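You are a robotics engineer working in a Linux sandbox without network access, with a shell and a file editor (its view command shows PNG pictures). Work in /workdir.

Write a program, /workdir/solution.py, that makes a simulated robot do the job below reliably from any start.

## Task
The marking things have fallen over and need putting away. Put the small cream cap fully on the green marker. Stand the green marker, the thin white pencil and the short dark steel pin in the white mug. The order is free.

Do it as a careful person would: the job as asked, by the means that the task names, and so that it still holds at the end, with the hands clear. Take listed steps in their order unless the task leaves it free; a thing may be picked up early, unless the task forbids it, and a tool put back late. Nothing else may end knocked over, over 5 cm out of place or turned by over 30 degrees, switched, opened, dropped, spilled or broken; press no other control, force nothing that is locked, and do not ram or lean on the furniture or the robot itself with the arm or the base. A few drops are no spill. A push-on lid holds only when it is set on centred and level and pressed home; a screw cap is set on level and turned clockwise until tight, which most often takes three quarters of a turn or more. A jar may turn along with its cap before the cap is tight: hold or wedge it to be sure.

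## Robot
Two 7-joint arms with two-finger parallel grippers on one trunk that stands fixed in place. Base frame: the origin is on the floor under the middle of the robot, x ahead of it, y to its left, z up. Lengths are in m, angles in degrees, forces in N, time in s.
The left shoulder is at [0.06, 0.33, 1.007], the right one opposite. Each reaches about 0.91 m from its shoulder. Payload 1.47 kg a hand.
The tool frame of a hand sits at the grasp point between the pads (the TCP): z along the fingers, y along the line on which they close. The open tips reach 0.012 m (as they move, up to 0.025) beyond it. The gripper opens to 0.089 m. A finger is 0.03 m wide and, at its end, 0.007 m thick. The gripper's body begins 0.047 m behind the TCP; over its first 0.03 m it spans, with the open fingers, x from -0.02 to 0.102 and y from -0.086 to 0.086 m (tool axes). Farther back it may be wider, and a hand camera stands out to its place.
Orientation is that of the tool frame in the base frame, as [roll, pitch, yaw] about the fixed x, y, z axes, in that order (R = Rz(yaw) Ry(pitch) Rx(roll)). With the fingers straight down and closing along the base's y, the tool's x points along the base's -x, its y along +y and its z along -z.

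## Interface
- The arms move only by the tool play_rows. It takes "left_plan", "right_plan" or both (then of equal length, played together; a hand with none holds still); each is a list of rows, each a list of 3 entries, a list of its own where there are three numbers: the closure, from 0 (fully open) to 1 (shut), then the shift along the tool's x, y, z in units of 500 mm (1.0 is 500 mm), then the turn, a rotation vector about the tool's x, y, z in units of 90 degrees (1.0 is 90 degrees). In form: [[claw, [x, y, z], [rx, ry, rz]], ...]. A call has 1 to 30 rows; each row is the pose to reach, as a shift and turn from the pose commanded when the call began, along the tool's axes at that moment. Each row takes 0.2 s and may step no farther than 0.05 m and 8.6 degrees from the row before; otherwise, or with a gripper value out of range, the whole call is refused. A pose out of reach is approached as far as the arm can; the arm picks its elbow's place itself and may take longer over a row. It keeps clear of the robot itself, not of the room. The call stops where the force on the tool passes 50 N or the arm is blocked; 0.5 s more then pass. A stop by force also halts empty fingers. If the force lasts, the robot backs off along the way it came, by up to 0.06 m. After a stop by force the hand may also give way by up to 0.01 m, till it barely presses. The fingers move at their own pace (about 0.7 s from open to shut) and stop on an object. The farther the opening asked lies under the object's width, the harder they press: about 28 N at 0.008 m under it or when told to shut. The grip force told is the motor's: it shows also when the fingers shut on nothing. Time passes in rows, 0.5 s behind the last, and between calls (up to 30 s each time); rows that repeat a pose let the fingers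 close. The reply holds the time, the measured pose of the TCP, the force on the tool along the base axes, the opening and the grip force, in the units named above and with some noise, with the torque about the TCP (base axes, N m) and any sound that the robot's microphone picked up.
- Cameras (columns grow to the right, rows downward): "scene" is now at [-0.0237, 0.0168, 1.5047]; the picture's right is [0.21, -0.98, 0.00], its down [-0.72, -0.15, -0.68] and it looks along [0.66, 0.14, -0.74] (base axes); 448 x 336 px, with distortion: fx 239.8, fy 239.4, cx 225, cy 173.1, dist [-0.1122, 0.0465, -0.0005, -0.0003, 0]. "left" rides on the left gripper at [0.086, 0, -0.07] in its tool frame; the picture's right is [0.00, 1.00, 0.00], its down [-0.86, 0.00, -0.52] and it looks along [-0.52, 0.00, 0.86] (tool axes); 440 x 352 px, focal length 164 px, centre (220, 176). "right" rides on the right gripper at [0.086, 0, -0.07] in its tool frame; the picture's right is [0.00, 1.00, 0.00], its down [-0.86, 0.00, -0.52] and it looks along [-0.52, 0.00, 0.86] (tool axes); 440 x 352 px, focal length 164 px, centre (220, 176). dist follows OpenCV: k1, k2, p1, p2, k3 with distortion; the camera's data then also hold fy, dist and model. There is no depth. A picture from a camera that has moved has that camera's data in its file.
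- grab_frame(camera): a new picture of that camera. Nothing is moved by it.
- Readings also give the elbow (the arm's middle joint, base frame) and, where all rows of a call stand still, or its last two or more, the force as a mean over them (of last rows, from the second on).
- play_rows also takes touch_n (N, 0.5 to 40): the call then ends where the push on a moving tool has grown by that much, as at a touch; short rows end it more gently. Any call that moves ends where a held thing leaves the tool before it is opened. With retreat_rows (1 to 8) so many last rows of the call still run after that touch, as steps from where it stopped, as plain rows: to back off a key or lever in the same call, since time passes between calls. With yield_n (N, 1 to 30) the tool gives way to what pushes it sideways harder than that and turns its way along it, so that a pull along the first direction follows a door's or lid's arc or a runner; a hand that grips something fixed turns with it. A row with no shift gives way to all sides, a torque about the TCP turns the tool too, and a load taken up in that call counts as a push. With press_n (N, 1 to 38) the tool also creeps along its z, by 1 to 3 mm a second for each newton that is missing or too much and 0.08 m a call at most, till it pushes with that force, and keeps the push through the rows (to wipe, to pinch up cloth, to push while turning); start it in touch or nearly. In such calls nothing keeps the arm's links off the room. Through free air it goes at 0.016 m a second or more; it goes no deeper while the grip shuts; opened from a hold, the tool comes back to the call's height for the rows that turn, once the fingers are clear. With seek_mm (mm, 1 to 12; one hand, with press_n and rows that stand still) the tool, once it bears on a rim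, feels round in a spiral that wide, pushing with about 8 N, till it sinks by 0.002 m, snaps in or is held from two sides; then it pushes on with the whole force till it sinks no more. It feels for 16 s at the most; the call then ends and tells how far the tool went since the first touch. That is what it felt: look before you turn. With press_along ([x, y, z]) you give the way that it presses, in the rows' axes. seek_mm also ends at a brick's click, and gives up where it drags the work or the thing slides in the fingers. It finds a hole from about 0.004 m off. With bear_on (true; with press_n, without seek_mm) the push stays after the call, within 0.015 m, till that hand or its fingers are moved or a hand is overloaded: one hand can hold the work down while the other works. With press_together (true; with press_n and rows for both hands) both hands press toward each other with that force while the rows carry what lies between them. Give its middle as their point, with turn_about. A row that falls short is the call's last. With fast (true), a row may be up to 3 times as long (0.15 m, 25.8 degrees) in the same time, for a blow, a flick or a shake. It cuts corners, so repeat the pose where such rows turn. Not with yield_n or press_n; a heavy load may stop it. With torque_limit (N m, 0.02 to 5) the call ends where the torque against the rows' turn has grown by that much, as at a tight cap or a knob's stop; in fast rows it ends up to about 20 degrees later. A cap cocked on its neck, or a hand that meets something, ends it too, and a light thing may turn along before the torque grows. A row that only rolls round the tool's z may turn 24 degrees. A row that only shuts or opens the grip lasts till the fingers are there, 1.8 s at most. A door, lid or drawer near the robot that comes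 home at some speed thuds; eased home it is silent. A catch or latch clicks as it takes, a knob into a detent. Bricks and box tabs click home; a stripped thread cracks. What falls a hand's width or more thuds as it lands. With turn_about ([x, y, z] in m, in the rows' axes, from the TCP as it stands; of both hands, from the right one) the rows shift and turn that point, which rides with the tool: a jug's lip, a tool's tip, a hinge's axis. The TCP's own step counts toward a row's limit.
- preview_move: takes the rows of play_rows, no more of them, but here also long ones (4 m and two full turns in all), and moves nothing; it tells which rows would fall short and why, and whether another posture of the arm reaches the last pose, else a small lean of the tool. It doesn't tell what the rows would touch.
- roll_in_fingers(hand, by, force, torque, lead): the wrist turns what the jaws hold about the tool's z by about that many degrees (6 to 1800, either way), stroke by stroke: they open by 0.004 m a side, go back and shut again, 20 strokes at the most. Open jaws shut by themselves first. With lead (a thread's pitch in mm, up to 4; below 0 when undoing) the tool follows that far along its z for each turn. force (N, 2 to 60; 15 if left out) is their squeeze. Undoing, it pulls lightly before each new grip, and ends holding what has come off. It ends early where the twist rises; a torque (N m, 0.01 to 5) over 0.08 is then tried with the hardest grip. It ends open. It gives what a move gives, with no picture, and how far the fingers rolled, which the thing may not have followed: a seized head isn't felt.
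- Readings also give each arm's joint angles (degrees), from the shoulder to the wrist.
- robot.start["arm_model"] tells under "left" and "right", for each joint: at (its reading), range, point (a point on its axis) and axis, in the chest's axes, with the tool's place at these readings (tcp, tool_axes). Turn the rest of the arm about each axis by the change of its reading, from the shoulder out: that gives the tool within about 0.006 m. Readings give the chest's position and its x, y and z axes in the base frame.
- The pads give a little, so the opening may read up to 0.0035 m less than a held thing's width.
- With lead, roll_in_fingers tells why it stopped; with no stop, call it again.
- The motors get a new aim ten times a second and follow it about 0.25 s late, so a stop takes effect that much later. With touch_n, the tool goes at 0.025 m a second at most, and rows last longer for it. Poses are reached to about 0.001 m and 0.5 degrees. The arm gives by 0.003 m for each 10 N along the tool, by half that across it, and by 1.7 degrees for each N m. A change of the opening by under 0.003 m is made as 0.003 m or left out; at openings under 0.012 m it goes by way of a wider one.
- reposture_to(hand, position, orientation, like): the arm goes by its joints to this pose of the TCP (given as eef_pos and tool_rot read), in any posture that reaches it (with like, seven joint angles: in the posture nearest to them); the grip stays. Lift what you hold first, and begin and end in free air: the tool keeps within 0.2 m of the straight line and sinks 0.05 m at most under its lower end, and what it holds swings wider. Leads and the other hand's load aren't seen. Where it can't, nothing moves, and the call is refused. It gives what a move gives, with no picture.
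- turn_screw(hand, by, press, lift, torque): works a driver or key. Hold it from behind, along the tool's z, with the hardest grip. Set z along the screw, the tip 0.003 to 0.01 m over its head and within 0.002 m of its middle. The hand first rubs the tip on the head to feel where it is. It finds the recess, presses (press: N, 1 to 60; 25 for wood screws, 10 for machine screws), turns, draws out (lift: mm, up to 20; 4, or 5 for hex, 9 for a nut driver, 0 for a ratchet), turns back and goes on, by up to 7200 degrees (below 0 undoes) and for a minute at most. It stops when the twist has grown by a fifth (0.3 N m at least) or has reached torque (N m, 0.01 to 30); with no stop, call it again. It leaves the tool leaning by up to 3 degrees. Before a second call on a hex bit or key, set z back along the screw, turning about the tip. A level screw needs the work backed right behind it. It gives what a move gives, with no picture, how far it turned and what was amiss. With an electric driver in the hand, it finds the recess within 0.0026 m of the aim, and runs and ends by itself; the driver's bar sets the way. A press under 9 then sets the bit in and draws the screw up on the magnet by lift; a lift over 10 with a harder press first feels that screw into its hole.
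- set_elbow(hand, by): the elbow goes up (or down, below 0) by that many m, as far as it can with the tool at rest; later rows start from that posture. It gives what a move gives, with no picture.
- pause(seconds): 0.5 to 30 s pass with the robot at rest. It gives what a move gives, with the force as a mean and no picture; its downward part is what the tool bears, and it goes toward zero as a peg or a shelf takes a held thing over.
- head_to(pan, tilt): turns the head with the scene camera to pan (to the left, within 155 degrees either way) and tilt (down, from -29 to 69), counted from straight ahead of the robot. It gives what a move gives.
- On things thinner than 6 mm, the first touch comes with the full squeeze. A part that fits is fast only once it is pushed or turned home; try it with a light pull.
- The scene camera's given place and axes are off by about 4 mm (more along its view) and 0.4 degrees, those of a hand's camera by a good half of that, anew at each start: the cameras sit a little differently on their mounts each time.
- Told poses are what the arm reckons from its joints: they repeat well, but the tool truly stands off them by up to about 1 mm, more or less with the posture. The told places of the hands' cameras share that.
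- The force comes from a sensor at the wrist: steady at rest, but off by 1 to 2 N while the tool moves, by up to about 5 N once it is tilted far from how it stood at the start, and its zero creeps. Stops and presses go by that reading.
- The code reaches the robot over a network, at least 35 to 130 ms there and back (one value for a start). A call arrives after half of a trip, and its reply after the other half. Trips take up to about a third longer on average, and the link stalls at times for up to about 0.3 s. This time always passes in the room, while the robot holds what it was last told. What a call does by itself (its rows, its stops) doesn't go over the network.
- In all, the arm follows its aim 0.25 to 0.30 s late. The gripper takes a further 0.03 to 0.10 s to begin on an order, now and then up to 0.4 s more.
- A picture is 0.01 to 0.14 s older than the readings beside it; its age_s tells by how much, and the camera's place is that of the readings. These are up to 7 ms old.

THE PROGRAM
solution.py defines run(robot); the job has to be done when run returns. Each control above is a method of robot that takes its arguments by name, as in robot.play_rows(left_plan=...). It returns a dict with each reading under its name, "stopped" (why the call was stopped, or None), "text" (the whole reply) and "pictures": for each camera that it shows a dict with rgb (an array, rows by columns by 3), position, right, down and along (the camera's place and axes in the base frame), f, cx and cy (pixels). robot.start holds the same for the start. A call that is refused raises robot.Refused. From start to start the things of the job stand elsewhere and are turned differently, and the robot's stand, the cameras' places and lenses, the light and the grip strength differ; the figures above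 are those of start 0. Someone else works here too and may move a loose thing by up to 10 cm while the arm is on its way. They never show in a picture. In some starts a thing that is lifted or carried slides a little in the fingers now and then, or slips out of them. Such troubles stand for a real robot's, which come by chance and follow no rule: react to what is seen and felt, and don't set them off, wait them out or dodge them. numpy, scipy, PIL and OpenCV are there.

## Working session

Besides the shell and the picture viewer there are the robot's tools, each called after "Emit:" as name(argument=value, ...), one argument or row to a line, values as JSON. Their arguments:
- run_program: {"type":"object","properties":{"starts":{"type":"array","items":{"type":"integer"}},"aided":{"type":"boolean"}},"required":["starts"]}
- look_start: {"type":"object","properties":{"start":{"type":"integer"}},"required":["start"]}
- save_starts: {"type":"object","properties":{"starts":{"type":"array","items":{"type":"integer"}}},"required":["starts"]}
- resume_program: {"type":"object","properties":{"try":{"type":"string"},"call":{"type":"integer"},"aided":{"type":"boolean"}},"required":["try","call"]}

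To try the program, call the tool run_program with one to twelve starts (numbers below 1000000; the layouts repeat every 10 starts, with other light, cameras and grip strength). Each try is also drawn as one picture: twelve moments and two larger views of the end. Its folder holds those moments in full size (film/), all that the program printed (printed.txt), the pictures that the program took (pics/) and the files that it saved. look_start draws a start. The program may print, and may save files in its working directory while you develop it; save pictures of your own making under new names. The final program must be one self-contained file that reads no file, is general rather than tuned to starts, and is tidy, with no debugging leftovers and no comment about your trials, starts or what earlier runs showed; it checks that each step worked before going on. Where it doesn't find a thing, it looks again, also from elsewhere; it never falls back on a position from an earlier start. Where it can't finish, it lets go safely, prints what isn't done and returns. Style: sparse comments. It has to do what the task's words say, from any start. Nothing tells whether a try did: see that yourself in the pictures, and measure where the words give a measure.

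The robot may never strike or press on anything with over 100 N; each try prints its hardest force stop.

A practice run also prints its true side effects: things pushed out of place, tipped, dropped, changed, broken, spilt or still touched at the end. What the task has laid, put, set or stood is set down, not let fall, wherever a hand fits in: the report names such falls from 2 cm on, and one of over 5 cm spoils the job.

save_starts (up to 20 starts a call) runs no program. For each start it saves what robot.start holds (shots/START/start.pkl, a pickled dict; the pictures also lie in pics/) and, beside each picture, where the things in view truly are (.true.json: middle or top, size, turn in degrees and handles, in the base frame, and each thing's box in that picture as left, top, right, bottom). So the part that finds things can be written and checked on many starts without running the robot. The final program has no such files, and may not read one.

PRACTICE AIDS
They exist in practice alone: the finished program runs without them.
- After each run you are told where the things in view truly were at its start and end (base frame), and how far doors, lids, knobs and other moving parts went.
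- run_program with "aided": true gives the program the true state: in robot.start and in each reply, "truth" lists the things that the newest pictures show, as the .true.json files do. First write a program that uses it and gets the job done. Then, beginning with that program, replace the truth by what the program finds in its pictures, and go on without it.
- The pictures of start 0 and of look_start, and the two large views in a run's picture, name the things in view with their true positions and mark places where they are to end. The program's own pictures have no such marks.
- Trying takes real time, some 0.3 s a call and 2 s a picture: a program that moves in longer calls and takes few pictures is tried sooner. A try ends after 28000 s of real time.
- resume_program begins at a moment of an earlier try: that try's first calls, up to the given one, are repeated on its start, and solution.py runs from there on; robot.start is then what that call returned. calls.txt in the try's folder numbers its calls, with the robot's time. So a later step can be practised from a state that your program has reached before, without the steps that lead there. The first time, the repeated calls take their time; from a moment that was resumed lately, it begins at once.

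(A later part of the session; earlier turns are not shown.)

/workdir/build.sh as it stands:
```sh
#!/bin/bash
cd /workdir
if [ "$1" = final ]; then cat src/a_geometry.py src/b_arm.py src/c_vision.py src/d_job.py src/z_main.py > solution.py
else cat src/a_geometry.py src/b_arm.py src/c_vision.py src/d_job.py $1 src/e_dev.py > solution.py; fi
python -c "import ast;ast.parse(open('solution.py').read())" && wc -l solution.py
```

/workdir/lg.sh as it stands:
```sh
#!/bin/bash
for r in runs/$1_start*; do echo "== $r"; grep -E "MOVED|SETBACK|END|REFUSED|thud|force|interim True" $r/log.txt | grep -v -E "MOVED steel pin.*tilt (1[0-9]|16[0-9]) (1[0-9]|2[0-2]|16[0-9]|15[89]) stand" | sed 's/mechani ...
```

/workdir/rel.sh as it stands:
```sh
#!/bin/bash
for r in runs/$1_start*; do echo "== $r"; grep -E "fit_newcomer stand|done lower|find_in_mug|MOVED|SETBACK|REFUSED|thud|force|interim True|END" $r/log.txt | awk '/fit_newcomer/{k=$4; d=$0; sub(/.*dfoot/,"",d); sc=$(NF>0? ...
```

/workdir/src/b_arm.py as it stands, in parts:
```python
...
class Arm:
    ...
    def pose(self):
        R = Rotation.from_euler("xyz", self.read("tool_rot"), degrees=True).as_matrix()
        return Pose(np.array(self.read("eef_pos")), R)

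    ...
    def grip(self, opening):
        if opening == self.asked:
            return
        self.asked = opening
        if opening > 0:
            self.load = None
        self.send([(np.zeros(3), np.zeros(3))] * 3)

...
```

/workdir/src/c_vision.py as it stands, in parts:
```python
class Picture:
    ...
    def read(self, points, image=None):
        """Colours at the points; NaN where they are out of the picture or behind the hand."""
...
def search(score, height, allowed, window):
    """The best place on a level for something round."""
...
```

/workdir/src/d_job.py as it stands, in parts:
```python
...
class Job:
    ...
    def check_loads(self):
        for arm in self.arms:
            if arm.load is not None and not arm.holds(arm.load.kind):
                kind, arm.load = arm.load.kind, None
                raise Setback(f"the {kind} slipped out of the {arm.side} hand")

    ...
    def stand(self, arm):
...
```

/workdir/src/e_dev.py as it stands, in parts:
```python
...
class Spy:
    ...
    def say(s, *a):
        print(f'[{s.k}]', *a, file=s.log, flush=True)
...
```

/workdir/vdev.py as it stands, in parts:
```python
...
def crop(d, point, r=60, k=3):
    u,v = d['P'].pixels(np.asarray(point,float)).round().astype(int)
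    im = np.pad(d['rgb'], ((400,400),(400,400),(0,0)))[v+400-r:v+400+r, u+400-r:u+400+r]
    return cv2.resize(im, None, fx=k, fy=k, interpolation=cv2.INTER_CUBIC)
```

```bash
cd /workdir && grep -H -E "SETBACK" runs/*/log.txt | sed 's/runs\///; s/\/log.txt//' | cut -c1-130 | grep -E "slip|not seen in the hand|fingers closed" ; echo; for f in runs/0[123]*/log.txt; do awk -v f=$f '/done grasp/{g=1} /in hand/{k=$4$5$6; if(k in last && $1!=lastk[k] && !fresh) print f, $0; last[k]=1; lastk[k]=$1}' $f; done | cut -c6-150 | head -70
```

```text
011_start21:[101] SETBACK put_down the pin slipped out of the left hand
011_start21:[125] SETBACK grasp the pin was not where the fingers closed
011_start21:[151] SETBACK grasp the pin was not where the fingers closed
011_start21:[192] SETBACK grasp the pin was not where the fingers closed
011_start21:[218] SETBACK grasp the pin was not where the fingers closed
011_start21:[264] SETBACK grasp the pencil slipped out of the left hand
011_start21:[463] SETBACK stand the pencil slipped out of the left hand
011_start22:[82] SETBACK stand the pin slipped out of the left hand
011_start27:[94] SETBACK stand the pin slipped out of the left hand
011_start27:[130] SETBACK stand the pin slipped out of the left hand
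011_start29:[80] SETBACK grasp the pin slipped out of the left hand
011_start29:[106] SETBACK stand the pin slipped out of the left hand
014_start26:[112] SETBACK stand the pin slipped out of the left hand
024_start32:[197] SETBACK grasp the capped marker was not where the fingers closed

011_start21/log.txt [67] in hand timber marker left [ 3.7  3.3 20.1] model [ 2.7  0.  15.7] tilt 26 exp 29 op 0.0127
011_start21/log.txt [81] in hand timber marker left [ 3.1 -1.  19.2] model None tilt 88 exp 90 op 0.0127
011_start21/log.txt [101] in hand steel pin left [-36.6 -45.9  45.6] model [-43.8   0.   20.9] tilt 90 exp 90 op 0.0
011_start21/log.txt [288] in hand mechanical pencil left [-46.8   1.   21.8] model [-47.4   0.   22.2] tilt 90 exp 90 op 0.0079
011_start21/log.txt [293] in hand mechanical pencil left [-44.1  -0.9  20.5] model [-47.4   0.   22.2] tilt 96 exp 95 op 0.0079
011_start21/log.txt [322] in hand mechanical pencil left [-45.1   2.1  20.5] model [-46.9   0.   21.9] tilt 26 exp 26 op 0.0079
011_start21/log.txt [327] in hand mechanical pencil left [-45.   -1.   20.6] model [-46.9   0.   21.9] tilt 96 exp 95 op 0.0079
011_start21/log.txt [358] in hand mechanical pencil left [-46.2   2.3  20.7] model [-47.4   0.   21.9] tilt 22 exp 22 op 0.0079
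011_start21/log.txt [363] in hand mechanical pencil left [-45.7  -0.9  20.5] model [-47.4   0.   21.9] tilt 95 exp 95 op 0.0079
011_start21/log.txt [394] in hand mechanical pencil left [-45.5   2.7  20.8] model [-46.6   0.   22.1] tilt 22 exp 22 op 0.0079
011_start21/log.txt [399] in hand mechanical pencil left [-44.3  -1.4  20.9] model [-46.6   0.   22.1] tilt 95 exp 95 op 0.0079
011_start21/log.txt [428] in hand mechanical pencil left [-45.4   2.   20.9] model [-47.    0.   22.2] tilt 22 exp 22 op 0.0079
011_start21/log.txt [433] in hand mechanical pencil left [-45.4  -1.   20.7] model [-47.    0.   22.2] tilt 95 exp 95 op 0.0079
011_start21/log.txt [462] in hand mechanical pencil left [-45.6   1.9  19.4] model [-47.8   0.   21.8] tilt 26 exp 25 op 0.0076
011_start21/log.txt [463] in hand mechanical pencil left [-230.3   62.1  -37.7] model [-47.8   0.   21.8] tilt 90 exp 6 op 0.0
011_start21/log.txt [487] in hand mechanical pencil left [-45.7  -1.8  22.8] model [-46.8   0.   22.4] tilt 90 exp 90 op 0.0079
011_start21/log.txt [488] in hand mechanical pencil left [-45.9   3.5  22.2] model [-46.8   0.   22.4] tilt 53 exp 53 op 0.0079
011_start21/log.txt [489] in hand mechanical pencil left [-49.8   5.4  21.7] model [-46.8   0.   22.4] tilt 5 exp 6 op 0.0079
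011_start21/log.txt [493] in hand mechanical pencil left [-45.4  -0.3  22. ] model [-46.8   0.   22.4] tilt 95 exp 95 op 0.0079
011_start21/log.txt [522] in hand timber marker left [-56.7  -2.2  20.2] model None tilt 89 exp 90 op 0.0144
011_start21/log.txt [523] in hand timber marker left [-59.    4.8  19.7] model None tilt 22 exp 22 op 0.0144
011_start21/log.txt [528] in hand timber marker left [-56.4  -1.3  19.9] model None tilt 94 exp 95 op 0.0144
011_start21/log.txt [559] in hand timber marker left [-58.6   4.7  19.9] model None tilt 22 exp 22 op 0.0144
011_start21/log.txt [564] in hand timber marker left [-55.6  -0.6  19.9] model None tilt 94 exp 95 op 0.0144
011_start21/log.txt [595] in hand timber marker left [-57.6   4.4  18.8] model None tilt 22 exp 22 op 0.0144
011_start21/log.txt [600] in hand timber marker left [-55.4  -1.   20. ] model None tilt 95 exp 95 op 0.0144
011_start21/log.txt [629] in hand timber marker left [-59.2   4.1  18.8] model None tilt 22 exp 22 op 0.0144
011_start21/log.txt [634] in hand timber marker left [-57.   -0.6  19.1] model None tilt 95 exp 95 op 0.0144
011_start21/log.txt [665] in hand timber marker left [-59.2   4.   19.5] model None tilt 22 exp 22 op 0.0144
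011_start21/log.txt [670] in hand timber marker left [-57.4  -0.8  20.3] model None tilt 95 exp 95 op 0.0144
011_start21/log.txt [699] in hand timber marker left [-57.7   4.5  19.6] model None tilt 22 exp 22 op 0.0144
011_start21/log.txt [704] in hand timber marker left [-55.3  -1.3  19.8] model None tilt 94 exp 95 op 0.0144
011_start21/log.txt [732] in hand timber marker left [-55.1  -2.   32.1] model None tilt 79 exp 90 op 0.0144
011_start21/log.txt [733] in hand timber marker left [-57.5   4.2  31.4] model None tilt 20 exp 26 op 0.0144
011_start21/log.txt [738] in hand timber marker left [-55.2  -0.7  31.7] model None tilt 84 exp 95 op 0.0144
011_start21/log.txt [740] in hand timber marker left [-55.8  -1.8  25. ] model None tilt 87 exp 91 op 0.0144
011_start21/log.txt [766] in hand timber marker left [-57.8  -1.5  20.1] model None tilt 89 exp 90 op 0.0144
011_start21/log.txt [767] in hand timber marker left [-59.3   4.1  19.8] model None tilt 25 exp 26 op 0.0144
011_start21/log.txt [772] in hand timber marker left [-56.7  -1.3  20.1] model None tilt 94 exp 95 op 0.0144
011_start22/log.txt [82] in hand steel pin left [-20.8 -13.   69. ] model [-43.7   0.   21. ] tilt 90 exp 96 op 0.0
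011_start22/log.txt [124] in hand steel pin left [-43.3   0.3  21.3] model [-43.8   0.   21.1] tilt 90 exp 90 op 0.01
011_start22/log.txt [174] in hand timber marker left [-49.9   0.6  19.5] model None tilt 89 exp 90 op 0.0145
011_start23/log.txt [319] in hand timber marker left [-58.3  -0.3  18.2] model None tilt 89 exp 90 op 0.0144
011_start24/log.txt [269] in hand timber marker left [-56.9   0.2  18.5] model None tilt 89 exp 90 op 0.0144
011_start25/log.txt [303] in hand timber marker left [-58.3   0.1  18.6] model None tilt 89 exp 90 op 0.0145
011_start27/log.txt [94] in hand steel pin left [-16.5  -6.3  72.8] model [-43.9   0.   20.3] tilt 90 exp 97 op 0.0
011_start27/log.txt [129] in hand steel pin left [-43.8   0.5  21.2] model [-44.    0.   21.2] tilt 90 exp 90 op 0.0105
011_start27/log.txt [130] in hand steel pin left [-64.9  93.4  87.4] model [-44.    0.   21.2] tilt 90 exp 63 op 0.0
011_start27/log.txt [164] in hand steel pin left [-43.5   0.3  20.9] model [-43.5   0.   20.9] tilt 90 exp 90 op 0.0105
011_start27/log.txt [350] in hand timber marker left [-50.6  -0.5  17.9] model None tilt 89 exp 90 op 0.0144
011_start28/log.txt [165] in hand timber marker left [-58.3  -0.3  18.1] model None tilt 89 exp 90 op 0.0144
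011_start29/log.txt [105] in hand steel pin left [-43.5  -0.1  20.1] model [-44.    0.   20.5] tilt 90 exp 90 op 0.0099
011_start29/log.txt [106] in hand steel pin left [-159.4   65.8   73.4] model [-44.    0.   20.5] tilt 90 exp 25 op 0.0
014_start21/log.txt [70] in hand timber marker left [-2.7  1.3 18.7] model None tilt 87 exp 90 op 0.0127
014_start21/log.txt [111] in hand steel pin left [-41.7   3.2  19.9] model [-43.3   0.   20.8] tilt 151 exp 29 op 0.0103
014_start21/log.txt [138] in hand mechanical pencil left [-43.7   2.8  21.1] model [-46.4   0.   21.9] tilt 6 exp 6 op 0.0092
014_start21/log.txt [165] in hand timber marker left [-57.2   1.4  18.3] model None tilt 89 exp 90 op 0.0144
014_start21/log.txt [166] in hand timber marker left [-55.5   3.6  20. ] model None tilt 6 exp 6 op 0.0144
014_start21/log.txt [177] in hand timber marker left [-54.3   5.2  14.8] model None tilt 5 exp 5 op 0.0144
014_start21/log.txt [179] in hand timber marker left [-55.3   3.   17.5] model None tilt 6 exp 6 op 0.0144
014_start21/log.txt [220] in hand timber marker left [-55.1   0.5  19.1] model None tilt 85 exp 86 op 0.0144
014_start23/log.txt [143] in hand timber marker left [-58.1   0.3  19.9] model None tilt 89 exp 90 op 0.0144
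014_start24/log.txt [166] in hand timber marker left [-56.9   0.2  18.5] model None tilt 89 exp 90 op 0.0144
014_start25/log.txt [173] in hand timber marker left [-58.4  -0.3  19.3] model None tilt 89 exp 90 op 0.0148
014_start26/log.txt [112] in hand steel pin left [-28.6  70.6 118.1] model [-43.1   0.   20.2] tilt 90 exp 68 op 0.0
014_start26/log.txt [140] in hand steel pin left [-42.8  -0.5  20.5] model [-43.1   0.   20.6] tilt 90 exp 90 op 0.0105
014_start26/log.txt [197] in hand timber marker left [-56.5  -0.3  18.8] model None tilt 90 exp 90 op 0.0149
020_start24/log.txt [153] in hand mechanical pencil left [-74.5 -13.6  11.2] model [-43.5   0.   22. ] tilt 43 exp 6 op 0.0
020_start24/log.txt [154] in hand mechanical pencil left [-63.2 -13.7  10.5] model [-43.5   0.   22. ] tilt 43 exp 6 op 0.0
023_start21/log.txt [197] in hand timber marker left [-57.2   1.2  19.1] model None tilt 54 exp 55 op 0.0144
```

```bash
cd /workdir && cat > /tmp/f1.py <<'E'
def drop(arm, spy):
    load = arm.load
    spy.say('FAULT drop', load.kind, np.round(arm.pose.p, 3))
    arm.grip(arm.read('opening') + 0.012); arm.grip(0); arm.load = load
def after(job, name, when, what):
    f = getattr(job, name); done = []
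    def g(*a, **k):
        r = f(*a, **k)
        if not done and when(sys._getframe(1).f_code.co_name, a):
            done.append(1); what(a)
        return r
    setattr(job, name, g)
def FAULT(job, spy):
    import os
    print(os.getcwd())
    pos = spy.start['left_eef_pos']
    case = CASE(spy)
    spy.say('FAULT case', case)
    kind, where = case
    holds = lambda arm: arm.load is not None and arm.load.kind == kind
    def act(a):
        drop(a[0], spy); job.check_loads()
    if where == 'lift': after(job, 'grasp', lambda c, a: holds(a[0]), act)
    else: after(job, 'go', lambda c, a: holds(a[0]) and c == where, act)
def CASE(spy):
    cases = [('cap', 'lift'), ('cap', 'cap_marker'), ('marker', 'cap_marker'), ('capped marker', 'stand'), ('pencil', 'stand'), ('pin', 'stand'), ('cap', 'line_up'), ('marker', 'lift')]
    import os, re
    m = re.search(r'start(\d+)', os.getcwd())
    n = int(m.group(1)) if m else int(abs(spy.start['left_eef_pos'][0]) * 1e4)
    return cases[n % len(cases)]
E
./build.sh /tmp/f1.py; cat runs/030_start41/printed.txt | head
```

```text
1482 solution.py
the mug is not where it was; looking again
the left hand did not get there (out of reach); looking again
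```

Emit:
run_program(
  starts=[56,57,58,59,60,61,62,63],
  aided=true,
)

```text
start 56: the program ran to its end; ended at 486 s after 281 calls; force stops 0; side effects: none; picture: runs/031_start56/film.png
truly, at the start (base frame, m): timber marker middle [0.521, 0.159, 0.876], turned -90.0 degrees; water mug middle [0.659, -0.048, 0.91], turned 91.0 degrees; mechanical pencil middle [0.493, 0.039, 0.874], turned -90.0 degrees; steel pin middle [0.497, -0.06, 0.875], turned -90.0 degrees; marker cap middle [0.53, -0.131, 0.897], turned -90.0 degrees
truly, at the end (base frame, m): timber marker middle [0.631, -0.067, 0.943], turned -154.0 degrees; water mug middle [0.659, -0.047, 0.91], turned 91.0 degrees; mechanical pencil middle [0.677, -0.033, 0.947], turned -38.0 degrees; steel pin middle [0.671, -0.082, 0.921], turned 43.0 degrees; pale end board middle [0.683, 0.385, 0.879], turned -128.0 degrees; marker cap middle [0.609, -0.066, 1.004], turned -119.0 degrees
/workdir/runs/031_start56
the marker has moved; looking again
the cap slipped out of the right hand; looking again
the mug is not where it was; looking again

start 57: the program ran to its end; ended at 411 s after 250 calls; force stops 0; side effects: none; picture: runs/031_start57/film.png
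truly, at the start (base frame, m): timber marker middle [0.571, 0.159, 0.876], turned -90.0 degrees; water mug middle [0.741, 0.015, 0.91], turned 37.0 degrees; mechanical pencil middle [0.543, 0.039, 0.874], turned -90.0 degrees; steel pin middle [0.547, -0.06, 0.875], turned -90.0 degrees
truly, at the end (base frame, m): timber marker middle [0.761, 0.004, 0.945], turned -133.0 degrees; water mug middle [0.742, 0.014, 0.91], turned 38.0 degrees; mechanical pencil middle [0.739, -0.028, 0.947], turned -158.0 degrees; steel pin middle [0.741, 0.025, 0.921], turned -40.0 degrees; pale end board middle [0.733, 0.385, 0.879], turned -128.0 degrees
/workdir/runs/031_start57
the cap slipped out of the right hand; looking again

start 58: the program ran to its end; ended at 397 s after 234 calls; force stops 0; side effects: none; picture: runs/031_start58/film.png
truly, at the start (base frame, m): timber marker middle [0.521, 0.159, 0.876], turned -90.0 degrees; water mug middle [0.684, -0.114, 0.91], turned 117.0 degrees; mechanical pencil middle [0.493, 0.039, 0.874], turned -90.0 degrees; steel pin middle [0.497, -0.06, 0.875], turned -90.0 degrees; marker cap middle [0.53, -0.131, 0.897], turned -90.0 degrees
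truly, at the end (base frame, m): timber marker middle [0.723, -0.129, 0.945], turned 137.0 degrees; water mug middle [0.686, -0.114, 0.91], turned 118.0 degrees; mechanical pencil middle [0.692, -0.094, 0.947], turned -32.0 degrees; steel pin middle [0.708, -0.109, 0.921], turned -55.0 degrees; pale end board middle [0.683, 0.385, 0.879], turned -128.0 degrees; marker cap middle [0.731, -0.129, 1.01], turned -43.0 degrees
/workdir/runs/031_start58
the marker has moved; looking again
the marker slipped out of the left hand; looking again

start 59: the program ran to its end; ended at 403 s after 239 calls; force stops 0; side effects: none; picture: runs/031_start59/film.png
truly, at the start (base frame, m): timber marker middle [0.521, 0.109, 0.876], turned -90.0 degrees; water mug middle [0.641, -0.198, 0.91], turned -14.0 degrees; mechanical pencil middle [0.493, -0.011, 0.874], turned -90.0 degrees; steel pin middle [0.497, -0.11, 0.875], turned -90.0 degrees; marker cap middle [0.53, -0.181, 0.897], turned -90.0 degrees
truly, at the end (base frame, m): timber marker middle [0.62, -0.163, 0.944], turned 146.0 degrees; water mug middle [0.642, -0.196, 0.91], turned -15.0 degrees; mechanical pencil middle [0.652, -0.17, 0.947], turned -44.0 degrees; steel pin middle [0.631, -0.216, 0.921], turned 29.0 degrees; marker cap middle [0.621, -0.153, 1.009], turned -138.0 degrees; pale end board middle [0.683, 0.335, 0.879], turned -128.0 degrees
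/workdir/runs/031_start59
the pin slipped out of the left hand; looking again
the capped marker slipped out of the right hand; looking again

start 60: the program ran to its end; ended at 513 s after 305 calls; force stops 0; side effects: none; picture: runs/031_start60/film.png
truly, at the start (base frame, m): timber marker middle [0.521, 0.159, 0.876], turned -90.0 degrees; water mug middle [0.679, -0.086, 0.91], turned -148.0 degrees; mechanical pencil middle [0.493, 0.039, 0.874], turned -90.0 degrees; steel pin middle [0.497, -0.06, 0.875], turned -90.0 degrees; marker cap middle [0.53, -0.131, 0.897], turned -90.0 degrees
truly, at the end (base frame, m): timber marker middle [0.691, -0.059, 0.931], turned -16.0 degrees; water mug middle [0.678, -0.082, 0.91], turned -146.0 degrees; mechanical pencil middle [0.702, -0.089, 0.929], turned 33.0 degrees; steel pin middle [0.702, -0.052, 0.921], turned -43.0 degrees; pale end board middle [0.683, 0.385, 0.879], turned -128.0 degrees
/workdir/runs/031_start60
the cap slipped out of the right hand; looking again
the pencil slipped out of the right hand; looking again

start 61: the program ran to its end; ended at 378 s after 220 calls; force stops 0; side effects: none; picture: runs/031_start61/film.png
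truly, at the start (base frame, m): timber marker middle [0.571, 0.209, 0.876], turned -90.0 degrees; water mug middle [0.734, -0.041, 0.91], turned -142.0 degrees; mechanical pencil middle [0.543, 0.089, 0.874], turned -90.0 degrees; steel pin middle [0.547, -0.01, 0.875], turned -90.0 degrees; marker cap middle [0.58, -0.081, 0.897], turned -90.0 degrees
truly, at the end (base frame, m): timber marker middle [0.724, -0.053, 0.945], turned -150.0 degrees; water mug middle [0.734, -0.042, 0.91], turned -141.0 degrees; mechanical pencil middle [0.764, -0.061, 0.947], turned -146.0 degrees; steel pin middle [0.758, -0.012, 0.921], turned 107.0 degrees; pale end board middle [0.733, 0.435, 0.879], turned -128.0 degrees; marker cap middle [0.717, -0.059, 1.01], turned -161.0 degrees
/workdir/runs/031_start61
the pin slipped out of the left hand; looking again

start 62: the program ran to its end; ended at 291 s after 189 calls; force stops 0; side effects: none; picture: runs/031_start62/film.png
truly, at the start (base frame, m): timber marker middle [0.521, 0.109, 0.876], turned -90.0 degrees; water mug middle [0.691, 0.088, 0.91], turned 169.0 degrees; mechanical pencil middle [0.493, -0.011, 0.874], turned -90.0 degrees; steel pin middle [0.497, -0.11, 0.875], turned -90.0 degrees; marker cap middle [0.53, -0.181, 0.897], turned -90.0 degrees
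truly, at the end (base frame, m): timber marker middle [0.706, 0.118, 0.945], turned -127.0 degrees; water mug middle [0.691, 0.09, 0.91], turned 169.0 degrees; mechanical pencil middle [0.691, 0.056, 0.946], turned -151.0 degrees; steel pin middle [0.719, 0.068, 0.921], turned -164.0 degrees; pale end board middle [0.683, 0.335, 0.879], turned -128.0 degrees; marker cap middle [0.706, 0.126, 1.01], turned -141.0 degrees
/workdir/runs/031_start62

start 63: the program ran to its end; ended at 354 s after 215 calls; force stops 0; side effects: none; picture: runs/031_start63/film.png
truly, at the start (base frame, m): timber marker middle [0.571, 0.209, 0.876], turned -90.0 degrees; water mug middle [0.723, 0.044, 0.91], turned 83.0 degrees; mechanical pencil middle [0.543, 0.089, 0.874], turned -90.0 degrees; steel pin middle [0.548, -0.01, 0.875], turned -90.0 degrees; marker cap middle [0.58, -0.081, 0.897], turned -90.0 degrees
truly, at the end (base frame, m): timber marker middle [0.749, 0.015, 0.945], turned -137.0 degrees; water mug middle [0.723, 0.043, 0.91], turned 83.0 degrees; mechanical pencil middle [0.701, 0.026, 0.929], turned -110.0 degrees; steel pin middle [0.732, 0.007, 0.921], turned 44.0 degrees; pale end board middle [0.733, 0.435, 0.879], turned -128.0 degrees
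/workdir/runs/031_start63
the marker slipped out of the left hand; looking again
```

```bash
cd /workdir && for r in runs/031_start*; do echo "== $r"; grep -E "FAULT|MOVED|SETBACK|END|REFUSED|thud|force|interim True|mouth|press_cap|unwind" $r/log.txt | grep -v -E "MOVED steel pin.*tilt (1[0-9]|16[0-9]) (1[0-9]|2[0-2]|16[0-9]|15[89]) " | sed 's/mechanical //; s/timber //; s/; the commanded.*//' | cut -c1-185 | head -24; done
```

```text
== runs/031_start56
[0] FAULT case ('cap', 'lift')
[22] MOVED marker [0.521, 0.159, 0.876] -> [0.465, 0.163, 0.877] yaw -90.0 -90.0 tilt 90 90 go grasp
[23] MOVED marker [0.465, 0.163, 0.877] -> [0.44, 0.167, 0.877] yaw -90.0 -90.0 tilt 90 90 settle grasp
[25] SETBACK grasp the marker has moved
[65] FAULT drop cap [ 0.531 -0.129  0.954]
[66] MOVED marker cap [0.53, -0.131, 0.928] -> [0.53, -0.131, 0.897] yaw -90.0 -85.0 tilt 0 0 drop act
[67] SETBACK pick the cap slipped out of the right hand
[137] done press_cap True
[226] MOVED marker [0.638, -0.074, 0.949] -> [0.634, -0.075, 0.943] yaw -159.0 -157.0 tilt 8 17 let_go stand
[227] MOVED marker [0.634, -0.075, 0.943] -> [0.631, -0.067, 0.943] yaw -157.0 -154.0 tilt 17 19 let_go stand
[232] SETBACK stand the mug is not where it was
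[242] done unwind 
[281] END {'marker': (19, 0.873), 'mug': (0, 0.87), 'pencil': (6, 0.874), 'pin': (161, 0.873), 'cap': (19, 0.975)} cpu 84 time 485.9
== runs/031_start57
[0] FAULT case ('cap', 'cap_marker')
[42] FAULT drop cap [ 0.605 -0.191  1.083]
[43] heard thud stop 
[43] MOVED marker cap [0.598, -0.183, 1.06] -> [0.574, -0.157, 0.877] yaw -150.0 -148.0 tilt 25 90 drop act
[44] SETBACK cap_marker the cap slipped out of the right hand
[86] mouth_darkness mouth_first 1.10 hd 122
[88] mouth_darkness mouth_first 0.67 hd -58
[127] done press_cap True
[138] done unwind 
[174] done choose_grasp pencil left pencil interim True cost 1.28 yaw -0
[242] done unwind 
[250] END {'marker': (7, 0.874), 'mug': (0, 0.87), 'pencil': (6, 0.874), 'pin': (19, 0.874), 'cap': (7, 0.981), 'plate': (0, 0.857)} cpu 44 time 411.4
== runs/031_start58
[0] FAULT case ('marker', 'cap_marker')
[22] MOVED marker [0.521, 0.159, 0.876] -> [0.47, 0.182, 0.877] yaw -90.0 -91.0 tilt 90 90 go g
[23] MOVED marker [0.47, 0.182, 0.877] -> [0.455, 0.194, 0.877] yaw -91.0 -91.0 tilt 90 90 settle grasp
[25] SETBACK grasp the marker has moved
[54] FAULT drop marker [0.453 0.194 0.925]
[55] MOVED marker [0.455, 0.193, 0.907] -> [0.452, 0.204, 0.877] yaw -90.0 90.0 tilt 90 90 drop act
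[56] SETBACK cap_marker the marker slipped out of the left hand
[123] done press_cap True
[226] done unwind 
[234] END {'marker': (7, 0.874), 'mug': (0, 0.87), 'pencil': (6, 0.873), 'pin': (17, 0.874), 'cap': (7, 0.981)} cpu 66 time 396.6
== runs/031_start59
[0] FAULT case ('capped marker', 'stand')
[67] done press_cap True
[89] SETBACK grasp the pin slipped out of the left hand
[144] done unwind 
[184] FAULT drop capped marker [ 0.523 -0.173  1.106]
[185] heard thud, thud stop 
[185] MOVED marker [0.536, -0.164, 1.057] -> [0.477, -0.108, 0.877] yaw -29.0 -147.0 tilt 7 90 drop act
[186] SETBACK stand the capped marker slipped out of the right hand
[239] END {'marker': (9, 0.873), 'mug': (0, 0.87), 'pencil': (6, 0.874), 'pin': (162, 0.874), 'cap': (9, 0.98)} cpu 56 time 403.3
== runs/031_start60
[0] FAULT case ('pencil', 'stand')
[45] heard thud stop stopped in row 4 (right hand): the held thing left the tool
[45] SETBACK cap_marker the cap slipped out of the right hand
[46] MOVED marker cap [0.522, -0.043, 0.886] -> [0.54, -0.034, 0.877] yaw 67.0 76.0 tilt 96 90 go g
[80] done choose_grasp cap right pin interim True cost 1.67 yaw 0
[82] done choose_grasp cap right pin interim True cost 1.67 yaw -0
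[101] mouth_darkness mouth_first 0.90 hd 168
[103] mouth_darkness mouth_first 0.66 hd -12
[140] done press_cap True
[151] done unwind 
[201] FAULT drop pencil [ 0.629 -0.084  1.104]
[202] heard thud stop 
[202] MOVED pencil [0.637, -0.065, 1.057] -> [0.611, -0.03, 0.874] yaw -37.0 -42.0 tilt 6 90 drop act
[203] SETBACK stand the pencil slipped out of the right hand
[219] done choose_grasp pencil right pencil interim True cost 2.31 yaw 48
[221] done choose_grasp pencil right pencil interim True cost 2.03 yaw 48
[289] MOVED water mug [0.68, -0.084, 0.91] -> [0.678, -0.082, 0.91] yaw -146.0 -146.0 tilt 0 0 let_go stand
[290] MOVED marker [0.676, -0.047, 0.945] -> [0.691, -0.059, 0.931] yaw -27.0 -16.0 tilt 9 41 let_go stand
[290] MOVED pencil [0.723, -0.064, 0.947] -> [0.702, -0.089, 0.929] yaw -38.0 33.0 tilt 6 41 let_go stand
[305] END {'marker': (41, 0.873), 'mug': (0, 0.87), 'pencil': (41, 0.871), 'pin': (17, 0.874), 'cap': (41, 0.953)} cpu 66 time 513.1
== runs/031_start61
[0] FAULT case ('pin', 'stand')
[73] done press_cap True
[97] FAULT drop pin [ 0.664 -0.041  1.078]
[98] heard thud, thud stop 
[98] MOVED steel pin [0.669, -0.048, 1.031] -> [0.688, -0.126, 0.875] yaw 47.0 20.0 tilt 165 90 drop act
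[99] SETBACK stand the pin slipped out of the left hand
[152] done unwind 
[220] END {'marker': (7, 0.874), 'mug': (0, 0.87), 'pencil': (6, 0.874), 'pin': (162, 0.873), 'cap': (7, 0.981)} cpu 44 time 377.6
== runs/031_start62
[0] FAULT case ('cap', 'line_up')
[43] FAULT drop cap [ 0.556 -0.122  1.083]
[44] MOVED marker cap [0.551, -0.115, 1.061] -> [0.547, -0.109, 1.037] yaw -150.0 -151.0 tilt 25 30 drop act
[45] MOVED marker cap [0.547, -0.109, 1.037] -> [0.546, -0.106, 1.039] yaw -151.0 -151.0 tilt 30 22 drop act
[72] done press_cap True
[147] done unwind 
[189] END {'marker': (8, 0.874), 'mug': (0, 0.87), 'pencil': (11, 0.873), 'pin': (19, 0.874), 'cap': (8, 0.981), 'plate': (0, 0.857)} cpu 24 time 291.0
== runs/031_start63
[0] FAULT case ('marker', 'lift')
[29] FAULT drop marker [0.567 0.209 0.926]
[30] MOVED marker [0.57, 0.21, 0.907] -> [0.57, 0.21, 0.877] yaw -90.0 -90.0 tilt 90 90 drop act
[31] SETBACK pick the marker slipped out of the left hand
[98] done press_cap True
[162] MOVED pencil [0.705, -0.002, 0.947] -> [0.701, 0.022, 0.93] yaw -151.0 -109.0 tilt 6 40 let_go stand
[163] MOVED pencil [0.701, 0.022, 0.93] -> [0.702, 0.026, 0.929] yaw -109.0 -109.0 tilt 40 42 let_go stand
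[207] done unwind 
[215] END {'marker': (7, 0.874), 'mug': (0, 0.87), 'pencil': (41, 0.871), 'pin': (161, 0.873), 'cap': (7, 0.981)} cpu 40 time 353.6
```

```bash
cd /workdir && sed -n '/\[21[5-9]\]/,/\[233\]/p' runs/031_start56/log.txt | cut -c1-170; ls runs/031_start56/*stand.pkl | tail -4; ls runs/031_start5[7]/*mouth* runs/031_start60/*mouth*; python - <<'E'
from vdev import *
fs=sorted(glob.glob('runs/031_start56/*stand.pkl'))[-4:]
ims=[load(f)['rgb'] for f in fs]
cv2.imwrite('v/a.png',np.vstack([np.hstack(ims[:2]),np.hstack(ims[2:])])[...,::-1])
ims=[]
for f in sorted(glob.glob('runs/031_start*/*mouth*.pkl')):
    d=load(f); ims.append(crop(d,d['truth']['marker cap']['centre'],30,5))
cv2.imwrite('v/b.png',np.hstack(ims)[...,::-1])
E
```

```text
[216] in hand timber marker left [-49.   -0.4  18.8] model None tilt 89 exp 90 op 0.0148
[216] done grasp 
[216] done pick 
[219] find_mug locate_mug n=1 0.57 [1.6 1.3] table 0.8702
[221] find_mug locate_mug n=1 0.47 [1.1 1.5] table 0.8702
[221] fit_newcomer stand capped marker 0.97 dfoot [0.1 0.  4. ] dang 1.9
[224] heard None stop stopped in row 18 (left hand): the arm was blocked (forearm on something outside); the commanded pose is now t
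[224] done lower 1.8
[226] MOVED timber marker [0.638, -0.074, 0.949] -> [0.634, -0.075, 0.943] yaw -159.0 -157.0 tilt 8 17 let_go stand
[227] MOVED timber marker [0.634, -0.075, 0.943] -> [0.631, -0.067, 0.943] yaw -157.0 -154.0 tilt 17 19 let_go stand
[232] find_mug locate_mug n=1 0.34 [1.5 1.5] table 0.8702
[232] SETBACK stand the mug is not where it was
[242] done unwind 
[257] find_mug survey n=6 0.21 [85.5 80.2] table 0.8702
[257] find_lying find capped marker n=6 0.00 
[267] find_mug survey n=4 0.59 [0.6 1.4] table 0.8702
[267] find_lying find capped marker n=4 0.00 
[274] find_mug locate_mug n=3 0.59 [1.6 1.6] table 0.8702
[274] find_in_mug look_in_mug capped marker n=3 0.40 lean 20 true 19
[274] done survey 
[281] find_mug locate_mug n=3 0.61 [1.5 1.4] table 0.8702
[281] find_in_mug look_in_mug pin n=3 0.60 lean 17 true 161
[281] find_in_mug look_in_mug pencil n=3 0.52 lean 8 true 6
[281] find_in_mug look_in_mug capped marker n=3 0.34 lean 16 true 19
[281] END {'marker': (19, 0.873), 'mug': (0, 0.87), 'pencil': (6, 0.874), 'pin': (161, 0.873), 'cap': (19, 0.975)} cpu 84 time 485.9
runs/031_start56/p053_stand.pkl
runs/031_start56/p054_stand.pkl
runs/031_start56/p055_stand.pkl
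runs/031_start56/p056_stand.pkl
runs/031_start57/p023_mouth_first.pkl
runs/031_start57/p024_mouth_first.pkl
runs/031_start60/p027_mouth_first.pkl
runs/031_start60/p028_mouth_first.pkl
```

View /workdir/v/a.png

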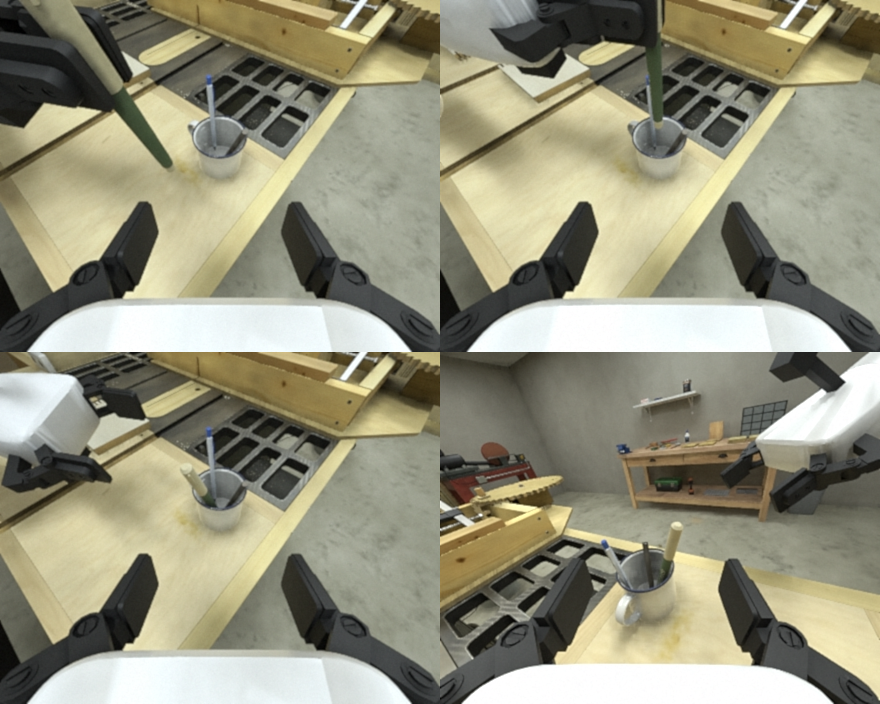

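View /workdir/v/b.png

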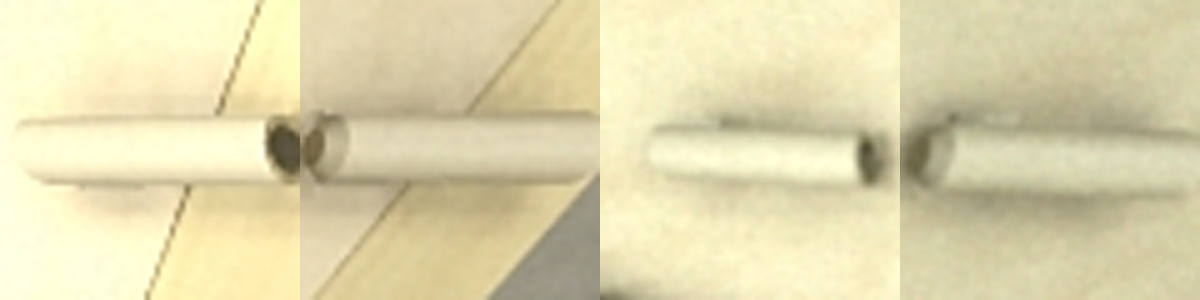

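```bash
cd /workdir && grep -H -E "blocked|forearm|elbow on|upper arm" runs/*/log.txt | sed 's/runs\///; s/\/log.txt//; s/; the commanded.*//' | cut -c1-170; cat t4.py; python t4.py 031_start56 50 56; sed -n 215,228p runs/031_start56/calls.txt | cut -c1-250
```

```text
018_start29:[12] heard None stop stopped in row 7 (left hand): the arm was blocked (forearm on something outside)
018_start29:[99] heard None stop stopped in row 5 (left hand): the arm was blocked (forearm on something outside)
024_start37:[163] heard None stop stopped in row 3 (left hand): the arm was blocked (forearm on something outside)
024_start37:[166] heard None stop stopped in row 3 (left hand): the arm was blocked (forearm on something outside)
024_start37:[167] heard None stop stopped in row 2 (left hand): the arm was blocked (forearm on something outside)
024_start40:[186] heard None stop stopped in row 10 (left hand): the arm was blocked (forearm on something outside)
031_start56:[224] heard None stop stopped in row 18 (left hand): the arm was blocked (forearm on something outside)
import pickle,glob,sys
run,a,b=sys.argv[1],int(sys.argv[2]),int(sys.argv[3])
for f in sorted(glob.glob(f'runs/{run}/p*.pkl')):
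    d=pickle.load(open(f,'rb')); st=d['state']
    if a<=d['k']<=b:
        print(d['k'],f.split('/')[-1],d['side'])
        for s in ('left','right'): print('   ',s,st[s+'_eef_pos'],st[s+'_tool_rot'],st[s+'_joint angles'])
51 p017_confirm.pkl left
    left [0.4382, 0.1666, 0.8966] [179.6, 0.2, 0.2] [22.0, -5.7, 1.1, 135.6, 0.7, 50.1, 22.9]
    right [0.4189, -0.3597, 1.0985] [179.9, -25.2, 19.8] [14.8, -44.1, -18.8, 138.7, -4.8, 60.1, -20.0]
55 p018_inspect.pkl right
    left [0.4377, 0.1666, 0.9262] [179.6, 0.2, 0.2] [21.9, -8.3, 1.2, 133.0, 0.7, 55.3, 22.9]
    right [0.6072, -0.1505, 0.98] [-179.8, -0.1, 74.8] [29.6, 20.8, -14.1, 88.4, 5.4, 71.5, -60.1]
215 368.6 s play_rows
216 370.1 s play_rows
217 375.4 s play_rows
218 377.9 s play_rows
219 378.0 s grab_frame
220 379.3 s play_rows
221 379.4 s grab_frame
222 380.3 s play_rows
223 385.1 s play_rows
224 389.1 s play_rows
225 390.2 s play_rows
226 391.8 s play_rows
227 393.4 s play_rows
228 394.9 s play_rows
```

View /workdir/runs/031_start56/film.png

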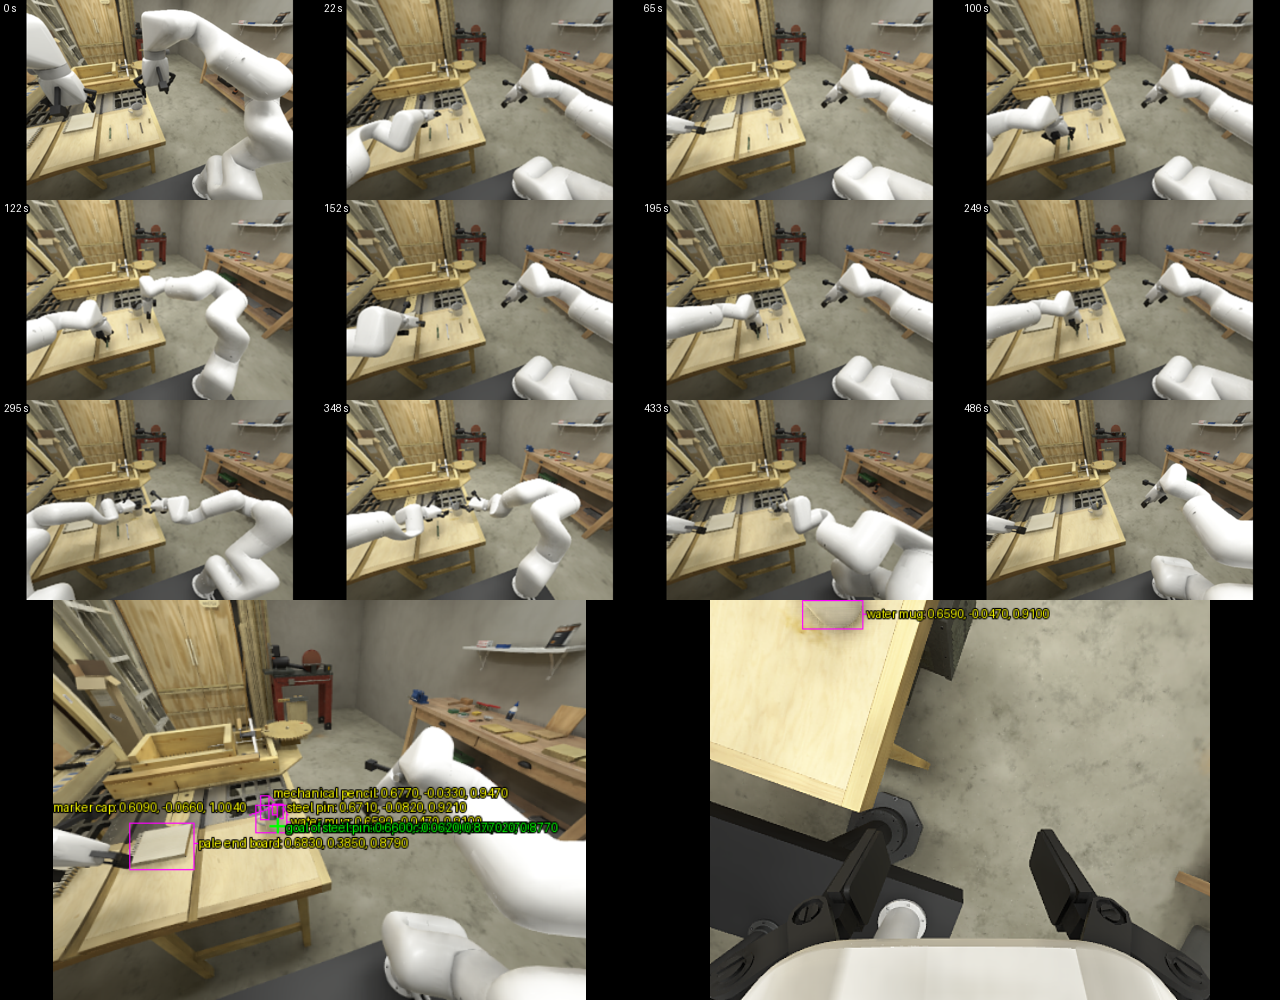

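```bash
cd /workdir && python t4.py 031_start56 217 232 | head -12; python t4.py 024_start37 155 175 | head -12; python t4.py 024_start40 178 192 | head -12; sed -n '/\[15[5-9]\]/,/\[170\]/p' runs/024_start37/log.txt | cut -c1-150 | head -20; python - <<'E'
import pickle,numpy as np
np.set_printoptions(precision=3,suppress=True)
s=pickle.load(open('/workdir/shots/0/start.pkl','rb'))
m=s['arm_model']['left']
for k,v in m.items(): print(k); print(np.array(v))
print(s['text'][:200] if 'text' in s else '')
E
```

```text
219 p053_stand.pkl right
    left [0.5375, -0.0629, 1.1034] [-94.5, -83.1, -148.5] [-40.4, 72.2, 98.2, 133.3, 8.8, -30.6, -85.3]
    right [0.5346, -0.1677, 1.0408] [179.9, -59.7, 39.9] [27.2, -19.1, -8.0, 141.7, 90.8, 16.0, -103.7]
221 p054_stand.pkl right
    left [0.6228, -0.0631, 1.1049] [-94.6, -83.1, -148.5] [-35.7, 73.3, 93.8, 116.8, 5.7, -18.3, -85.2]
    right [0.5346, -0.1677, 1.0407] [-180.0, -59.7, 39.9] [27.1, -19.1, -7.9, 141.7, 90.8, 16.0, -103.7]
231 p055_stand.pkl right
    left [0.5795, 0.0224, 1.0373] [-92.3, -81.8, -150.6] [-54.1, 84.2, 91.7, 135.7, -2.3, -18.7, -90.1]
    right [0.5346, -0.1676, 1.0407] [-180.0, -59.7, 39.9] [27.1, -19.1, -7.9, 141.7, 90.8, 16.0, -103.7]
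232 p056_stand.pkl left
    left [0.5795, 0.0224, 1.0373] [-92.3, -81.8, -150.6] [-54.1, 84.2, 91.7, 135.7, -2.3, -18.7, -90.1]
    right [0.5346, -0.1676, 1.0407] [-180.0, -59.7, 39.9] [27.1, -19.1, -7.9, 141.7, 90.8, 16.0, -103.7]
157 p038_confirm.pkl left
    left [0.5583, -0.0605, 0.896] [-179.9, 0.0, -59.9] [174.8, -71.8, -91.3, 74.2, -72.2, 93.7, 9.5]
    right [0.4201, -0.3597, 1.1005] [-179.8, -25.1, 20.0] [-28.6, -41.4, 11.2, 136.9, 25.4, 65.7, -45.7]
162 p039_stand.pkl right
    left [0.6467, -0.0041, 1.1009] [177.9, -86.2, -53.4] [138.3, -98.0, -78.6, 106.4, -119.8, 18.6, 24.7]
    right [0.6226, -0.0809, 1.0105] [-179.8, -59.8, 39.9] [5.2, 6.0, 21.2, 118.9, 106.2, 11.3, -115.4]
165 p040_stand.pkl right
    left [0.7338, -0.0072, 1.0988] [-175.9, -85.9, -60.1] [148.5, -92.1, -83.0, 87.7, -91.8, 11.0, -0.9]
    right [0.6223, -0.0817, 1.0111] [-179.8, -59.8, 39.9] [5.2, 5.9, 21.1, 119.0, 106.2, 11.4, -115.3]
181 p044_stand.pkl right
    left [0.5823, -0.088, 1.1092] [-128.4, -84.4, -121.3] [-36.1, 66.5, 86.9, 117.8, -26.6, -13.3, -46.6]
    right [0.5665, -0.1819, 1.0401] [179.6, -59.8, 40.3] [49.3, -16.1, -31.9, 136.8, 85.9, 13.8, -104.5]
183 p045_stand.pkl right
    left [0.6683, -0.0908, 1.1105] [-129.1, -83.9, -120.6] [-28.0, 75.9, 88.5, 97.7, -28.8, 0.7, -52.1]
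    right [0.5664, -0.1818, 1.0402] [179.5, -59.8, 40.4] [49.3, -16.1, -31.8, 136.8, 86.0, 13.7, -104.6]
189 p046_stand.pkl right
    left [0.7174, -0.0617, 1.1049] [110.1, -84.6, 7.2] [-26.7, 76.7, 86.7, 92.8, -24.8, -3.2, -46.9]
    right [0.5664, -0.1818, 1.0402] [179.5, -59.8, 40.4] [49.2, -16.1, -31.8, 136.8, 86.0, 13.8, -104.6]
[155] done lower -1.1
[157] fit_lying confirm pencil 0.84 err [ 0.3 -1.3 -0.2] tilt 90 hd -60/-60
[159] in hand mechanical pencil left [-46.2  -0.6  22.4] model [-46.9   0.   22.3] tilt 90 exp 90 op 0.0092
[159] done grasp 
[159] done pick 
[162] find_mug locate_mug n=1 0.68 [-0.2 -0.9] table 0.8701
[163] heard None stop stopped in row 3 (left hand): the arm was blocked (forearm on something outside); the commanded pose is now th
[165] find_mug locate_mug n=1 0.76 [-0.2  0.1] table 0.8701
[165] fit_newcomer stand pencil 0.94 dfoot [ 8.6  0.  -1. ] dang 0.9
[166] heard None stop stopped in row 3 (left hand): the arm was blocked (forearm on something outside); the commanded pose is now th
[167] heard None stop stopped in row 2 (left hand): the arm was blocked (forearm on something outside); the commanded pose is now th
[175] done unwind 
[177] find_mug locate_mug n=1 0.74 [-0.2 -0.5] table 0.8701
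[177] fit_newcomer stand pencil 0.98 dfoot [-3.   0.   0.4] dang 0.1
[180] done lower 5.0
[187] find_mug locate_mug n=1 0.74 [-0.4 -0.1] table 0.8701
[187] find_in_mug stand pencil n=2 0.48 lean 11 true 5
[187] done stand 
[187] done choose_grasp capped marker left capped marker interim False cost 0.35 yaw 0
[190] find_lying find capped marker n=1 0.86 err [-4.  -0.3  0.1] tilt 89 hd 0/0
at
[  61.18  -16.52  -21.91   88.76   -6.37  106.52 -141.75]
range
[[-175.  175.]
 [-116.  118.]
 [-175.  175.]
 [  -3.  181.]
 [-175.  175.]
 [ -95.  178.]
 [-175.  175.]]
point
[[0.06  0.33  0.   ]
 [0.06  0.33  0.   ]
 [0.02  0.403 0.281]
 [0.059 0.371 0.295]
 [0.305 0.188 0.466]
 [0.305 0.188 0.466]
 [0.365 0.141 0.369]]
axis
[[ 0.     0.    -1.   ]
 [ 0.876  0.482  0.   ]
 [ 0.137 -0.249 -0.959]
 [ 0.64   0.761 -0.106]
 [-0.753  0.594 -0.284]
 [ 0.619  0.785  0.   ]
 [-0.    -0.     1.   ]]
slides
[False False False False False False False]
tcp
[0.365 0.141 0.219]
tool_axes
[[-1.     0.001 -0.   ]
 [ 0.001  1.     0.   ]
 [ 0.     0.    -1.   ]]
time_s: 0.0
left_eef_pos: [0.3652, 0.1412, 1.2262]
left_tool_rot: [180.0, 0.0, 180.0]
left_wrist_force: [0.0, 0.0, 0.0]
left_ft_torque: [0.0, 0.0, 0.0]
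left_opening: 0.089
left_finger_force: 0.1
left_
```

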